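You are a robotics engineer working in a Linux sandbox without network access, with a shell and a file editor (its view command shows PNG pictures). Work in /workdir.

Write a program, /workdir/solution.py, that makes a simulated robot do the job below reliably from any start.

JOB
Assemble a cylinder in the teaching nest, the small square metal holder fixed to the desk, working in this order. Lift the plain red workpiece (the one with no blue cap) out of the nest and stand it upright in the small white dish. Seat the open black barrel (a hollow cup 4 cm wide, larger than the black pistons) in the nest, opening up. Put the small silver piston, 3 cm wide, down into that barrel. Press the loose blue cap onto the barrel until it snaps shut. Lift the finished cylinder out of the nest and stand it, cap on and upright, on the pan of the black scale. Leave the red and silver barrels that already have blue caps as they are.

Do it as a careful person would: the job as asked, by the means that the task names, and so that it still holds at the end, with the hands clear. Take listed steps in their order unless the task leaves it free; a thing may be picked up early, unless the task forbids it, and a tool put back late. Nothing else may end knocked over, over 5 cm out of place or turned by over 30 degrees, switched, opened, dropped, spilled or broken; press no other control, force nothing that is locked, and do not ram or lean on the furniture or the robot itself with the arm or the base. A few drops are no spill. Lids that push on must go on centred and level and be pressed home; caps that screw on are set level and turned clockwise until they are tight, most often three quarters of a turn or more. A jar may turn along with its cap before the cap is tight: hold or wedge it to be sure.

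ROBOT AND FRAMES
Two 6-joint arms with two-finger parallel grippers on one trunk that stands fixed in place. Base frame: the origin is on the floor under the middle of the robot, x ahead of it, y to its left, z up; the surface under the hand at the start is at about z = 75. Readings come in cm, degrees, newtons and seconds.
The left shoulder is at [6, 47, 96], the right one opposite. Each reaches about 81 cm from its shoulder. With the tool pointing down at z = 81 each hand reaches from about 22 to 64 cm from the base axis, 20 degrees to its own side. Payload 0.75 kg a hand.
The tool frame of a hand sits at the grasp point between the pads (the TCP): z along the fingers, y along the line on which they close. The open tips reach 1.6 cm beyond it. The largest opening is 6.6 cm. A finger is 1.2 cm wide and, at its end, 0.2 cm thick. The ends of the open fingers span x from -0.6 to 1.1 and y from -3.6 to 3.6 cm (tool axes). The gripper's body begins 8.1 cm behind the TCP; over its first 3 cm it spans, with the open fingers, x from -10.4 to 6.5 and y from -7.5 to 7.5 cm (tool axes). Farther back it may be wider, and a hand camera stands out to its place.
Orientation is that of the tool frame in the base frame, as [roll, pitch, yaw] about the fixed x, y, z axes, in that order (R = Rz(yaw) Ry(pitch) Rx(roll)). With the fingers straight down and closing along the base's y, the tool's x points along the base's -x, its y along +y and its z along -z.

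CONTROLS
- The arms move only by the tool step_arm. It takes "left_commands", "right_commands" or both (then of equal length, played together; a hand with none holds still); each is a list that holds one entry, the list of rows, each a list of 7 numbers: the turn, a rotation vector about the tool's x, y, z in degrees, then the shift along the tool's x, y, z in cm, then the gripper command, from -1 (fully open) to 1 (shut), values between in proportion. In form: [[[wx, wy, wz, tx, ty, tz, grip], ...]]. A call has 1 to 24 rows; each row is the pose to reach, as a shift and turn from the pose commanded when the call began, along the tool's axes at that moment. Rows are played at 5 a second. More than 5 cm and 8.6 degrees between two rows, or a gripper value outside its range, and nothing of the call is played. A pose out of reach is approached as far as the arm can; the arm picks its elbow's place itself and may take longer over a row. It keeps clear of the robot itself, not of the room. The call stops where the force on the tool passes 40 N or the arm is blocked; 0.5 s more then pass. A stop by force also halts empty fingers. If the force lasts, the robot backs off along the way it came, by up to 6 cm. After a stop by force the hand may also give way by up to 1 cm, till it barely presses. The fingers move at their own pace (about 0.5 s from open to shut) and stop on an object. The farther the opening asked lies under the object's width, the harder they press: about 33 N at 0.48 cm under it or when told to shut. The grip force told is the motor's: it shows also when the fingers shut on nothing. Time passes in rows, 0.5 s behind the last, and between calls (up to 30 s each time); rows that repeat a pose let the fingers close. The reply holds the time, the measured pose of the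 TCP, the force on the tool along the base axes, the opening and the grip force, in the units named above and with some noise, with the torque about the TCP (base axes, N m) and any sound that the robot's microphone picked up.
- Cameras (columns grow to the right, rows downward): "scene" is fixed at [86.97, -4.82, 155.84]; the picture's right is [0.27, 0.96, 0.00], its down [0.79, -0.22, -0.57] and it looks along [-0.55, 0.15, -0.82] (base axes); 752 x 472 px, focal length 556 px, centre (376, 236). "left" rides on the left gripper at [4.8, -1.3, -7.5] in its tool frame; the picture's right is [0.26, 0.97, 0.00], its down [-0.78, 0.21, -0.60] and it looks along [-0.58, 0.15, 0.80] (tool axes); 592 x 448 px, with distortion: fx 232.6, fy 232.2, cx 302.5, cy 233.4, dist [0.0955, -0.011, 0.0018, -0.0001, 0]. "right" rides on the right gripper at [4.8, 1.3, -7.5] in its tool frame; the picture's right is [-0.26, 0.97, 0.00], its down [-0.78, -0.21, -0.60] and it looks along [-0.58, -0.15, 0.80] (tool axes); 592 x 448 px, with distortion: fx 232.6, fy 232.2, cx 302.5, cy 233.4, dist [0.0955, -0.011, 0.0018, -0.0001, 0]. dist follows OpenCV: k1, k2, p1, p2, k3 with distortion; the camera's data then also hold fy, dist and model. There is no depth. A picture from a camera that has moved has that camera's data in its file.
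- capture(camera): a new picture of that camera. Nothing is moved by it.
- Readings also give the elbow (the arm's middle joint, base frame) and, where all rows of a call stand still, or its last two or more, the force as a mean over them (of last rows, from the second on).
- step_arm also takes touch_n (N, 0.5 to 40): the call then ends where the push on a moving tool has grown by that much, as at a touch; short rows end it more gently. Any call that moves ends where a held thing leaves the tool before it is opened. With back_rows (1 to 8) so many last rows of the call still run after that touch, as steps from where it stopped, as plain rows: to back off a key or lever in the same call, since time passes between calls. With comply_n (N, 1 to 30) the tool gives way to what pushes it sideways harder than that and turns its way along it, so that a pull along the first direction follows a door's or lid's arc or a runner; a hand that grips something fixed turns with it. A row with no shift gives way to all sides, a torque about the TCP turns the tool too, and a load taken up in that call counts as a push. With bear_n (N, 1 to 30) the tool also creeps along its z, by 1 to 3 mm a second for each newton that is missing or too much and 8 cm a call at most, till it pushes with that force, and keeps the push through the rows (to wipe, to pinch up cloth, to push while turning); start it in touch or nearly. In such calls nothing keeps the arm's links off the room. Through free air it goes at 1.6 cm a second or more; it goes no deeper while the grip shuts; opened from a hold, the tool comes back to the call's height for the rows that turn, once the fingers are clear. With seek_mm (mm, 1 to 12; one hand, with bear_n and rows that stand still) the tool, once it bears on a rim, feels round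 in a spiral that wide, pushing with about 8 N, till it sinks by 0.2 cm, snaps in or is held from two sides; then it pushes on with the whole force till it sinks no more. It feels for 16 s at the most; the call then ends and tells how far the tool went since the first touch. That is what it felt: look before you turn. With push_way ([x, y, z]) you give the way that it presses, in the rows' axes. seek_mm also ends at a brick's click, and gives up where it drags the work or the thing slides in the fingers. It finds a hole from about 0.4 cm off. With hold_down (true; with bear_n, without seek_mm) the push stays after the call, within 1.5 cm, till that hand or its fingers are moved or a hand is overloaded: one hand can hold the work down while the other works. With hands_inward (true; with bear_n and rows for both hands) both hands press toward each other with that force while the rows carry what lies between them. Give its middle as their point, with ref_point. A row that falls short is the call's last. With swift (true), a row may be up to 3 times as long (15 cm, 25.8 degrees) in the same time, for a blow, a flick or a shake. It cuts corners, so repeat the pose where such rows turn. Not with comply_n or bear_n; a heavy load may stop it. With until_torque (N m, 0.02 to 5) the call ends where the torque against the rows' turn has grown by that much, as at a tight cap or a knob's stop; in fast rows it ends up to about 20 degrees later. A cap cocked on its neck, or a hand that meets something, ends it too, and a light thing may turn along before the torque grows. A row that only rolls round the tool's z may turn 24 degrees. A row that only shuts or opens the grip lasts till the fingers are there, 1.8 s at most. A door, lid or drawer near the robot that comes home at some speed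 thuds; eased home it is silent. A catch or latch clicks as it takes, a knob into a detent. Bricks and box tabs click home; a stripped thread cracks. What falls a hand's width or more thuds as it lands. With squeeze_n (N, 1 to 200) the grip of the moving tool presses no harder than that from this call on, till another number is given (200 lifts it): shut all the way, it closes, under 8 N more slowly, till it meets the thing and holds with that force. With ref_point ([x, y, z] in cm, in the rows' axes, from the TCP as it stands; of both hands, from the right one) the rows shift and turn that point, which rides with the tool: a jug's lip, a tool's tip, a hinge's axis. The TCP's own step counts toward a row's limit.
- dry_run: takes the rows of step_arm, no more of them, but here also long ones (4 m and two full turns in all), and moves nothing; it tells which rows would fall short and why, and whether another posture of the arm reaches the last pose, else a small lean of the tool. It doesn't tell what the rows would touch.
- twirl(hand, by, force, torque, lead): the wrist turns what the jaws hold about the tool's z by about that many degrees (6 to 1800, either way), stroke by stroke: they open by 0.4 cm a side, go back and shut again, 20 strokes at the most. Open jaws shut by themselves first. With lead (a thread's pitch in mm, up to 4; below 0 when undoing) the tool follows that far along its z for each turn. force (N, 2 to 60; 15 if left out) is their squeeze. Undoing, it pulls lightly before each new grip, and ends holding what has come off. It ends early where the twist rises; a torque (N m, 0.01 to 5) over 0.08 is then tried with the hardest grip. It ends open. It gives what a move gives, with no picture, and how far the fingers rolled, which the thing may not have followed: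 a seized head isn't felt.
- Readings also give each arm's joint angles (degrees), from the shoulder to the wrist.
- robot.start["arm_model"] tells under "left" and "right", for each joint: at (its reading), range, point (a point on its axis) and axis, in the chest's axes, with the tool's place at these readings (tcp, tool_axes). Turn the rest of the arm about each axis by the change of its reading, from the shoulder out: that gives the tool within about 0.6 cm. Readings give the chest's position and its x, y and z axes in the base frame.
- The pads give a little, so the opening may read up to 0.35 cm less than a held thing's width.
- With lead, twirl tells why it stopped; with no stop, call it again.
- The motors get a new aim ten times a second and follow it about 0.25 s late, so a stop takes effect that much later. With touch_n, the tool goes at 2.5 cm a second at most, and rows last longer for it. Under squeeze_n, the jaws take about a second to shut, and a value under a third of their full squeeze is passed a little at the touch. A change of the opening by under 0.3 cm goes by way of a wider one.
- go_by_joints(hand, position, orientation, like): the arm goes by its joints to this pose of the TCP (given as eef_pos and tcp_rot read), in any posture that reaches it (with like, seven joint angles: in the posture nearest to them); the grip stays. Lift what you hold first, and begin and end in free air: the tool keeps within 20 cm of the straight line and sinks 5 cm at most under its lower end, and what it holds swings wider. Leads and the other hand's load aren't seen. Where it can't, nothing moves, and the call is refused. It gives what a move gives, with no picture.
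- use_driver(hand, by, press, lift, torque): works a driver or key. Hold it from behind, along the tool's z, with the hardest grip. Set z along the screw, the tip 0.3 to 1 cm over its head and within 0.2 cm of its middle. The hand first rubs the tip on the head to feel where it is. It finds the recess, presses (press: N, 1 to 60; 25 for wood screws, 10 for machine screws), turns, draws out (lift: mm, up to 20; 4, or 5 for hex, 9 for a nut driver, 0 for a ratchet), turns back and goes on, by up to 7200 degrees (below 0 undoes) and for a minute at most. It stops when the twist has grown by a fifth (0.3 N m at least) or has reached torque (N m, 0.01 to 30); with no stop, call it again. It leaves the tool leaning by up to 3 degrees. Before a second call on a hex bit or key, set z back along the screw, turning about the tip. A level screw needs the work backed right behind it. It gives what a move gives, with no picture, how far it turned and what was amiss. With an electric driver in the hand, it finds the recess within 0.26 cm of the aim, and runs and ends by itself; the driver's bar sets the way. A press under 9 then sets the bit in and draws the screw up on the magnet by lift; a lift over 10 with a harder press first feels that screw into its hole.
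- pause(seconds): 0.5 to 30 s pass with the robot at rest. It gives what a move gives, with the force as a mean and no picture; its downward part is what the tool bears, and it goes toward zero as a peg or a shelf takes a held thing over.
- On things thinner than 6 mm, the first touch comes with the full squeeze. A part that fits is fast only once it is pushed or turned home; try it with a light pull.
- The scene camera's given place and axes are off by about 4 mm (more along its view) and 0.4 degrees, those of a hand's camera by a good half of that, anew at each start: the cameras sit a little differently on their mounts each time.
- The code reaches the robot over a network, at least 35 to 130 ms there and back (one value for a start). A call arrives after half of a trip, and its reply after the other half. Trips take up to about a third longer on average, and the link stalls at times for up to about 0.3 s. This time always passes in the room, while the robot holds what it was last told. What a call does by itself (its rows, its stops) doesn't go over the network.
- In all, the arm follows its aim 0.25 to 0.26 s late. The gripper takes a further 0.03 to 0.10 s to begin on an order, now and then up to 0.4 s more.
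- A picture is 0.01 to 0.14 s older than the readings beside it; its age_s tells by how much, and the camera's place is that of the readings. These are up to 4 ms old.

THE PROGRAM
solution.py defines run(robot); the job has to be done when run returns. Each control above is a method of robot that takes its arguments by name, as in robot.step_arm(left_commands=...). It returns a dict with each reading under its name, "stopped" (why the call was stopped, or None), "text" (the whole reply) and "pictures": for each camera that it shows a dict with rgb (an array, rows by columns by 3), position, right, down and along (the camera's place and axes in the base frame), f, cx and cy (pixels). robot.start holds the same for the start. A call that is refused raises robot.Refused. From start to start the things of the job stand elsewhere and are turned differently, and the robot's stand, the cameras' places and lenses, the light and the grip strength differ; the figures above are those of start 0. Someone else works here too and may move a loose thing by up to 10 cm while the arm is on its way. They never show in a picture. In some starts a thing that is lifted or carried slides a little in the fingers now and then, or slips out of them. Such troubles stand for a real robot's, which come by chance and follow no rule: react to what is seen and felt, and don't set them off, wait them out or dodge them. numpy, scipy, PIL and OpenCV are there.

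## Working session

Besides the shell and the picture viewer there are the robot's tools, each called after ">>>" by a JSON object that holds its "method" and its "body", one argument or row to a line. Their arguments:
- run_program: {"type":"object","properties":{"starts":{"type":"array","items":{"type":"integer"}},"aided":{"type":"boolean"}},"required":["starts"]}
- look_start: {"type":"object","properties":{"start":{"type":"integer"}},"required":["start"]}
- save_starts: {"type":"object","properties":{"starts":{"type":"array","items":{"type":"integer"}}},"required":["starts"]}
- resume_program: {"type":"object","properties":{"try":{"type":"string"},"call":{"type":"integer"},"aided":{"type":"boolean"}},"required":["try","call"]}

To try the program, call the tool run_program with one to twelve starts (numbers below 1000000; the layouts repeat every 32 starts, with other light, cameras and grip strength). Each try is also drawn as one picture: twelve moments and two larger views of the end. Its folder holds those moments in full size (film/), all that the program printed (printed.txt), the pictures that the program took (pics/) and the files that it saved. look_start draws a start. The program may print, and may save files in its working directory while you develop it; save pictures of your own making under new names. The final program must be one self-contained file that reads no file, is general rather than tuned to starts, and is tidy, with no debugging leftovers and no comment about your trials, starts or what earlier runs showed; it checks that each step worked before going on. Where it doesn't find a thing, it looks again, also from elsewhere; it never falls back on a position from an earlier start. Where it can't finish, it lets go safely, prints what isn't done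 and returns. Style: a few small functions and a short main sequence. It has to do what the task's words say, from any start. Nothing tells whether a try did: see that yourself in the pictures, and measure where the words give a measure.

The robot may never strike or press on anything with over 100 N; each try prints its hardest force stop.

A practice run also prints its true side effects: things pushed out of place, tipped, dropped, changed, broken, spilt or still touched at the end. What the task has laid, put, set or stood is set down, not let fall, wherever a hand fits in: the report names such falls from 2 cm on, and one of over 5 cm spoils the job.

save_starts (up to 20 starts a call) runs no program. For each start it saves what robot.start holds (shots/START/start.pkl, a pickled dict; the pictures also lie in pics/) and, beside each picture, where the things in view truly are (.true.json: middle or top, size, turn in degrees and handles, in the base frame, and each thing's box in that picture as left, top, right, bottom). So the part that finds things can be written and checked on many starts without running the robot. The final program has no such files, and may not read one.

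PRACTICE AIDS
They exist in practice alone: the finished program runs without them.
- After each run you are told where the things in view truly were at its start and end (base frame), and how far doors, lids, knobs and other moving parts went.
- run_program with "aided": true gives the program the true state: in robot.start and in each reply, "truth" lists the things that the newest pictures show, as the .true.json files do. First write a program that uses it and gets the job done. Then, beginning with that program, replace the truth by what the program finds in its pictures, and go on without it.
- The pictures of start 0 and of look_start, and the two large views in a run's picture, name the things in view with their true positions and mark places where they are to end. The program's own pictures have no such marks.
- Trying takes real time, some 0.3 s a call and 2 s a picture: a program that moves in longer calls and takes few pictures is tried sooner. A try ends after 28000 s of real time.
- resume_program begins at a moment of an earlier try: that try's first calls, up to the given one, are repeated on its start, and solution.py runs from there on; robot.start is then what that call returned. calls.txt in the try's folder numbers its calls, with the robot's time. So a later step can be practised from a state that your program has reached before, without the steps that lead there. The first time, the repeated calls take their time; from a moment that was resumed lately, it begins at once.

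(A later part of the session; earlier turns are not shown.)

```bash
cd /workdir && sed -n 1,420p solution.py
```

```text
"""Assemble a cylinder in the teaching nest and stand it on the scale.

Things are found in the scene picture and then measured from close by with the camera of the
hand that works on them, so that the errors of the arm's readings cancel. Units: cm, degrees.
"""
import re
from contextlib import suppress
from dataclasses import dataclass, field, replace
from functools import cached_property
from itertools import chain

import cv2
import numpy as np
from scipy.spatial import cKDTree
from scipy.spatial.transform import Rotation

UP = np.array([0.0, 0.0, 1.0])
DESK = 75.0
PLATFORM = 18.0, 83.3                    # the robot's own: its front edge and its top
MIDDLE = np.array([48, -2, DESK])        # of the space in which things are looked for
NOTHING = np.zeros((0, 3))
TRIES = 10                               # at each step of the job
OPEN = 6.6                               # widest gap of the fingers
PINCH = np.array([0.3, 0.0, 1.1])        # middle of the fingertips' pads, tool frame
SIGHT = np.array([1.1, 0.0, 6.6])        # where the hand's camera sees a thing well, tool frame
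WRIST = np.array([0.0, 0.0, -20.0])      # where the wrist's axes meet, tool frame
STRETCH = 57.8                           # the farthest that the wrist goes from the shoulder
BODY = np.array([[x, y, -8.1] for x in (-10.4, 6.5) for y in (-7.5, 7.5)])      # the gripper's corners


class Trouble(Exception):
    """A step did not work."""


class Missing(Trouble):
    """A thing is not where it seemed to be."""

    def __init__(self, thing, pose):
        super().__init__(f"the {thing.name} is not at {pose.p.round(1)}")
        self.thing, self.pose = thing, pose


# ---------------------------------------------------------------- geometry

def first(items):
    return items[0]


def unit(v):
    return v / np.linalg.norm(v, axis=-1, keepdims=True)


def turn(rotvec):
    return Rotation.from_rotvec(rotvec, degrees=True).as_matrix()


def rotvec(R):
    return Rotation.from_matrix(R).as_rotvec(degrees=True)


def swing(a, b):
    """The smallest turn that takes direction a to direction b."""
    return Rotation.align_vectors([b], [a])[0].as_matrix()


def angle(a, b):
    return np.degrees(np.arccos(np.clip(unit(a) @ unit(b), -1, 1)))


def grid(*axes):
    return np.stack(np.meshgrid(*axes, indexing="ij"), -1)


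@dataclass
class Pose:
    p: np.ndarray
    R: np.ndarray = field(default_factory=lambda: np.eye(3))

    def __matmul__(self, other):
        if isinstance(other, Pose):
            return Pose(self @ other.p, self.R @ other.R)
        return np.asarray(other) @ self.R.T + self.p

    def __add__(self, shift):
        return Pose(self.p + shift, self.R)

    @property
    def inv(self):
        return Pose(-self.p @ self.R, self.R.T)

    @property
    def axis(self):
        return self.R[:, 2]


def leaning(heading, lean):
    """Tool axes with the fingers closing level and leaning from straight down toward heading."""
    return turn([0, 0, heading]) @ turn([0, 180 - lean, 0])


def in_fingers(points, gap, margin):
    """Which points (tool frame) lie in the two wedge-shaped fingers."""
    x, y, back = points[..., 0], np.abs(points[..., 1]) - gap / 2, 1.6 - points[..., 2]
    return ((back > -margin) & (back < 6.5) & (y > -margin) & (y < 0.28 + 0.45 * back + margin)
            & (x > -0.16 - 0.33 * back - margin) & (x < 0.8 + 0.25 * back + margin))


# ---------------------------------------------------------------- arms

class Arm:
    """One arm, moved by its joints so that the friction of each can be made up for."""

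    JOINTS = [0, 1, 3, 4, 5, 6]
    NIMBLE = np.array([0.05, 1, 0.05, 1, 1, 0])                 # the joints' shares in small corrections
    STIFFNESS = np.array([0.75, 4.6, 4.0, 0.18, 1.3, 0.18])     # N m for each degree that a joint gives
    tip = PINCH                                                 # the point of the tool that is steered
    cruise = 87.5                                               # the least height at which it travels

    def __init__(self, robot, name, sounds):
        self.robot, self.name, self.sounds = robot, name, sounds
        start, model = robot.start, robot.start["arm_model"][name]
        chest = Pose(np.array(start["chest position"]), np.array(start["chest axes"]).T)
        self.zero = np.array(model["at"])[self.JOINTS]
        self.limits = np.array(model["range"])[self.JOINTS].T
        self.points = chest @ np.array(model["point"])[self.JOINTS]
        self.axes = unit(np.array(model["axis"])[self.JOINTS] @ chest.R.T)
        self.home = Pose(chest @ model["tcp"], turn(rotvec(chest.R @ np.array(model["tool_axes"]).T)))
        self.shoulder = self.points[1]
        self.skew = Pose(np.zeros(3))       # the tool as it truly stands, in the axes of its reading
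        self.opening, self.squeeze, self.command, self.aim, self.knocks = OPEN, 200, None, None, 0
        self.read(start)

    def forward(self, q, point=np.zeros(3)):
        """The tool's pose at joint angles q, and the Jacobian of a point of the tool."""
        link, points, axes = Pose(np.zeros(3)), [], []
        for origin, axis, R in zip(self.points, self.axes, turn(self.axes * (q - self.zero)[:, None])):
            points.append(link @ origin)
            axes.append(link.R @ axis)
            link = link @ Pose(origin - R @ origin, R)
        tool = link @ self.home @ self.skew
        return tool, np.c_[np.radians(np.cross(axes, tool @ point - points)), axes].T

    def inverse(self, pose, q):
        """Joint angles near q that reach the pose."""
        q = np.array(q, float)
        for _ in range(60):
            at, jacobian = self.forward(q)
            miss = np.r_[pose.p - at.p, rotvec(pose.R @ at.R.T)]
            if np.abs(miss).max() < 1e-3:
                return q
            step = np.linalg.solve(jacobian.T @ jacobian + 1e-5 * np.eye(6), jacobian.T @ miss)
            q += step * min(1, 20 / np.abs(step).max())
        raise Trouble(f"the {self.name} arm does not reach {pose.p.round(1)}")

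    def posture(self, pose):
        """The joint angles for a pose, with the wrist bent the way it is at the start."""
        q = self.inverse(pose, self.zero)
        if q[4] < 0:
            q = q * [1, 1, 1, 1, -1, 1] + [0, 0, 0, 180, 0, 180]
        return self.inverse(pose, (q + 180) % 360 - 180)

    def eased(self, pose, pivot):
        """The pose, leant about the pivot as far as it takes to keep the elbow bent. With a
        straighter elbow, the joints' friction reads as a force that stops the arm."""
        for _ in range(8):
            wrist = pose @ self.skew.inv @ WRIST
            lean = np.clip(2.4 * (np.linalg.norm(wrist - self.shoulder) - STRETCH), 0, 4)
            R = turn(lean * unit(np.cross(wrist - pivot, self.shoulder - pivot)))
            pose = Pose(pivot + R @ (pose.p - pivot), R @ pose.R)
        return pose

    @property
    def rates(self):
        """How far the tip moves for one degree of each joint."""
        return self.forward(self.q, self.tip)[1][:3]

    def lead(self, q, way=0):
        """Degrees by which the commands must lead the joints to turn them forward (1) or back (-1)."""
        load = 0.023 * np.linalg.norm((self.forward(q)[0].p - self.shoulder)[:2])
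        sag, friction = np.array([[0, -0.15 - load, -0.4, 0, -0.15, 0], [0.17, load - 0.15, 0.35, 0.24, 0.3, 0.24]])
        return sag + way * friction

    def hear(self, reply):
        self.sounds += re.findall("snap|pop", str(reply.get("heard")))
        return reply

    def read(self, reply):
        self.gap = self.hear(reply)[f"{self.name}_finger_gap"]
        R = Rotation.from_euler("xyz", reply[f"{self.name}_tcp_rot"], degrees=True).as_matrix()
        self.pose = Pose(np.array(reply[f"{self.name}_eef_pos"]), R) @ self.skew
        self.q = self.inverse(self.pose, np.array(reply[f"{self.name}_joint angles"])[self.JOINTS])

    def anchor(self):
        """Command the arm to stay where it is, so that the commanded pose is known."""
        self.command = self.forward(self.q + self.lead(self.q))[0] @ self.skew.inv
        with suppress(self.robot.Refused):
            self.read(self.robot.go_by_joints(
                hand=self.name, position=self.command.p.tolist(), like=np.insert(self.q, 2, 0).tolist(),
                orientation=Rotation.from_matrix(self.command.R).as_euler("xyz", degrees=True).tolist()))

    def play(self, path):
        """Command the joint angles of path, one a row."""
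        poses, self.aim = [self.forward(q)[0] @ self.skew.inv for q in path], path[-1]
        while poses:
            if self.command is None:
                self.anchor()
            poses = [step for a, b in zip([self.command, *poses], poses) for step in between(a, b, 4.5, 8.0)]
            steps = [self.command.inv @ pose for pose in poses[:24]]
            rows = [[*rotvec(s.R).tolist(), *s.p.tolist(), 1 - 2 * self.opening / OPEN] for s in steps]
            reply = self.robot.step_arm(squeeze_n=self.squeeze, **{f"{self.name}_commands": [rows]})
            self.read(reply)
            self.command, poses = poses[:24][-1], poses[24:]
            if reply["stopped"]:
                self.command, self.knocks = None, self.knocks + ("force" in reply["stopped"])
                raise Trouble(f"the {self.name} arm was stopped: {reply['stopped']}")
            if "out of reach" in reply["text"]:
                if np.linalg.norm(self.command.p - self.pose.p) > 2.5:
                    raise Trouble(f"the {self.name} arm does not get to {self.command.p.round(1)}")
                self.command = None

    def move(self, *poses, pace=2.0):
        """Go through the poses on straight lines, at pace cm a row, and ease to a stop."""
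        path, last = [self.q], self.pose
        for pose in poses:
            for step in between(last, pose, pace, 6.0):
                q = self.inverse(self.eased(step, step @ self.tip), path[-1])
                strides = np.abs(q - path[-1]) / np.repeat([2 * pace, 8], 3)
                path += list(np.linspace(path[-1], q, 2 + int(strides.max()))[1:])
            last = pose
        ways = np.tanh(np.diff(path, axis=0) / 0.03)
        rows = [q + self.lead(q, way) for q, way in zip(path, [ways[0], *ways])]
        self.play([*rows[:-1], *(rows[-1] - share * (path[-1] - path[-2]) for share in (0.45, 0.13, 0, 0))])

    def creep(self, step):
        """Turn the joints a little. Each first takes up its slack, and keeps what push it has that way."""
        way = np.sign(step) * (np.abs(step) > 0.03)
        rest = self.q + self.lead(self.q)
        slack = self.q + self.lead(self.q, 1) - rest
        taut = rest + way * np.clip(way * (self.aim - rest), 0.85 * slack, slack + 0.7)
        shares = np.linspace(0, np.pi, 4 + int(np.linalg.norm(self.rates @ step) / 0.4))
        self.play([*(taut + step * (1 - np.cos(share)) / 2 for share in shares), taut + step])

    def nudge(self, shift):
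        """Creep so that the tip moves by about that much."""
        self.creep(self.NIMBLE * (np.linalg.pinv(self.rates * self.NIMBLE) @ shift))

    def steer(self, point, within):
        """Creep till the tip is that near the point."""
        for _ in range(7):
            miss = point - self.pose @ self.tip
            if np.linalg.norm(miss) < within:
                return
            self.nudge(miss)
        if np.linalg.norm(point - self.pose @ self.tip) > 0.8:
            raise Trouble(f"something is in the {self.name} hand's way")

    def settle(self, pose, within):
        self.move(pose, pace=1.0)
        self.steer(pose @ self.tip, within)

    def travel(self, pose):
        """Rise above the things on the desk, swing over by the joints, and come down to the pose."""
        def high(p):
            p += UP * max(0, self.cruise - p.p[2], PLATFORM[1] + 1 - (p @ BODY)[:, 2].min())
            return self.eased(p, p @ self.tip)

        begin, end = self.inverse(high(self.pose), self.q), self.posture(high(pose))
        path = np.linspace(begin, end, 2 + int(np.abs(end - begin).max() / 5))
        self.move(*[high(self.forward(q)[0]) for q in path], pose, pace=2.5)

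    def grip(self, opening):
        """Let the arm rest, then move the fingers."""
        for self.opening, rows in ((self.opening, 1), (opening, 6)):
            self.play([self.q + self.lead(self.q)] * rows)

    @property
    def slant(self):
        """The way along which the tip sinks, as the shift for 1 cm of height."""
        return self.rates[:, 1] / self.rates[2, 1]

    def sink(self, level):
        """Lower the tip by the shoulder alone, down to the level or till it bears. Returns its height."""
        for _ in range(12):
            drop = (self.pose @ self.tip)[2] - level
            if drop < 0.1 or self.aim[1] - self.q[1] > 0.2:
                break
            self.creep(np.eye(6)[1] * min(drop, 0.6) / -self.rates[2, 1])
        return (self.pose @ self.tip)[2]

    def press(self, force):
        """Push down with about that force at the tip, which rests on something firm."""
        give = force / 100 * np.degrees(-self.rates[2]) / self.STIFFNESS
        self.play([self.q + self.lead(self.q, np.eye(6)[1]) + share * give for share in (0.4, 0.8, 1, 1, 1)])


def between(a, b, length, degrees):
    """Poses on the way from a to b, at most that far apart; the last is b."""
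    spin = rotvec(b.R @ a.R.T)
    count = int(max(np.linalg.norm(b.p - a.p) / length, np.linalg.norm(spin) / degrees)) + 1
    return [Pose(a.p + (b.p - a.p) * k / count, turn(spin * k / count) @ a.R) for k in range(1, count + 1)]


# ---------------------------------------------------------------- pictures

def camera_pose(picture):
    return Pose(np.array(picture["position"], float),
                turn(rotvec(np.column_stack([picture[k] for k in ("right", "down", "along")]))))


def sample(image, pixels):
    """The image's values at an array of pixel positions."""
    flat = np.clip(pixels, -1e4, 1e4).astype(np.float32).reshape(-1, pixels.shape[-2], 2)
    values = cv2.remap(image, flat, None, cv2.INTER_CUBIC, borderMode=cv2.BORDER_REPLICATE)
    return values.reshape(pixels.shape[:-1] + image.shape[2:])


class View:
    """A picture with its camera's model and with what stands in the way."""

    def __init__(self, picture, pose=None, tool=None, gap=OPEN):
        self.picture, self.pose, self.tool, self.gap = picture, pose or camera_pose(picture), tool, gap
        rgb = picture["rgb"].astype(np.float32)
        grey = rgb.min(2)
        low, high = np.percentile(grey, [85, 97])
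        self.rgb = rgb / rgb[(grey >= low) & (grey <= high)].mean(0)      # the desk is white
        self.light = self.rgb ** 2.2
        self.grain = 0.004 + np.median(np.linalg.norm(np.diff(cv2.blur(self.rgb, (1, 3)), axis=1), axis=2))
        self.free = np.pad(np.ones(np.array(grey.shape) - 6, np.float32), 3)

    def project(self, points):
        c, q = self.picture, self.pose.inv @ points
        x, y = np.moveaxis(np.clip(q[..., :2] / np.maximum(q[..., 2:], 0.01), -2, 2), -1, 0)
        k1, k2, p1, p2, k3 = c.get("dist", np.zeros(5))
        r2 = x * x + y * y
        gain = 1 + r2 * (k1 + r2 * (k2 + r2 * k3))
        return np.stack([(x * gain + 2 * p1 * x * y + p2 * (r2 + 2 * x * x)) * c["f"] + c["cx"],
                         (y * gain + p1 * (r2 + 2 * y * y) + 2 * p2 * x * y) * c.get("fy", c["f"]) + c["cy"]], -1)

    def cover(self, part, pose):
        """Leave out the piece of the picture that this part fills."""
        rings = [circle(radius + 0.15, z)[:, :3] for radius, *ends in part.bodies for z in ends]
        cv2.fillConvexPoly(self.free, cv2.convexHull(self.project(pose @ np.vstack(rings)).astype(np.int32)), 0)
        return self

    def shows(self, points):
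        """Which points lie in the free part of the picture and not behind the fingers."""
        shown = sample(self.free, self.project(points)) > 0.5
        if self.tool is not None:
            eye = self.tool.inv @ self.pose.p
            rays = self.tool.inv @ points - eye
            for z in np.arange(-4.5, 1.65, 0.2):
                reach = (z - eye[2]) / np.maximum(rays[..., 2:], 0.01)
                shown &= ~(in_fingers(eye + reach * rays, self.gap, 0.1) & (reach[..., 0] < 0.97))
        return shown

    def edges(self, points, tangents, contrast, reach):
        """For each point of an outline, the nearby edge: its pixel, its normal and how clear it is."""
        pixels = self.project(points)
        along = unit(self.project(points + 0.01 * tangents) - pixels + 1e-9)
        normals = along[:, ::-1] * [1, -1]
        offsets = np.arange(-reach - 1.75, reach + 1.8, 0.25)
        line = pixels[:, None] + offsets[:, None] * normals[:, None]
        offsets = offsets[3:-3]

        def steps(image):
            profile = sum(sample(image, line + side * along[:, None]) for side in (-1, 0, 1)) / 3
            step = profile[:, 6:] - profile[:, :-6]
            return np.where(contrast == 0, np.linalg.norm(step, axis=2), np.maximum(0, contrast * step.sum(2) / 1.7))

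        # Only in linear light does an edge lie at the same place whatever is behind it.
        top = steps(self.light)
        left, right = np.roll(top, 2, 1), np.roll(top, -2, 1)
        places = offsets + (right - left) / np.maximum(4 * (2 * top - left - right), 1e-9)
        peak = (np.abs(places - offsets) < 0.2) & (top > left) & (np.abs(offsets) <= reach)
        strength = peak * steps(self.rgb) / self.grain
        best = np.arange(len(points)), np.argmax(strength * (1 - 0.6 * (offsets / reach) ** 2), 1)
        shift = np.clip(places[best], -reach, reach)
        return pixels + shift[:, None] * normals, normals, np.clip((strength[best] - 1.5) / 4, 0, 1)


def align(view, outline, pose, spans, steps, colour="any"):
    """Shift the pose, by up to spans, to where its outline lies best on the picture's edges."""
    marks = outline(pose.inv @ view.pose.p)
    marks = marks[view.shows(pose @ marks[:, :3])]
    if len(marks) < 20:
        return pose
    local, tangents, contrast = np.split(marks[::1 + len(marks) // 150], [3, 6], axis=1)
    along = unit(view.project(pose @ (local + 0.01 * tangents)) - view.project(pose @ local))
    fine, coarse = (cv2.GaussianBlur(np.log(view.rgb.mean(2) + 0.1), (0, 0), blur) for blur in (1.5, 4.5))
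    slopes = np.dstack(np.gradient(fine - coarse)[::-1])
    slopes *= view.free[..., None] / np.hypot(np.linalg.norm(slopes, axis=2, keepdims=True), 0.013)
    shifts = grid(*[np.arange(-span, span + 0.01, step) for span, step in zip(spans, steps)]).reshape(-1, 1, 3)
    slopes = sample(slopes, view.project(pose @ local + shifts))
    across, askew = (slopes * along[:, ::-1] * [1, -1]).sum(2), (slopes * along).sum(2)
    scores = across * np.where(contrast.T == 0, across, contrast.T * np.abs(across)) - askew ** 2
    match = sample(cv2.blur(colour_map(view.rgb, colour), (21, 21)), view.project(pose.p + shifts))
    return pose + shifts[np.argmax(scores.mean(1).clip(0) * match[:, 0]), 0]


def fit(view, outline, pose, shift=3.0, tilt=6.0, reaches=(5, 3.5, 2.5, 1.5, 1.5)):
    """Fit outline(eye) to the picture's edges, starting from pose, which is good to about shift
    and tilt. Returns the pose and the share of the outline that lies on an edge."""
    guess, doubt = pose, np.r_[np.broadcast_to(shift, 3), np.broadcast_to(tilt, 3)]
    for reach in reaches:
        marks = outline(pose.inv @ view.pose.p)
        shown = view.shows(pose @ marks[:, :3])
        if shown.mean() < 0.25:
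            return pose, 0.0
        local, tangents, contrast = np.split(marks[shown], [3, 6], axis=1)
        found, normals, trust = view.edges(pose @ local, tangents @ pose.R.T, contrast, reach)

        def misses(p):
            return ((view.project(p @ local) - found) * normals).sum(1)

        def nudged(d):
            return Pose(pose.p + d[:3], turn(d[3:]) @ pose.R)

        slope = np.array([(misses(nudged(d)) - misses(pose)) / 0.01 for d in 0.01 * np.eye(6)]).T
        for _ in range(4):
            miss = misses(pose)
```

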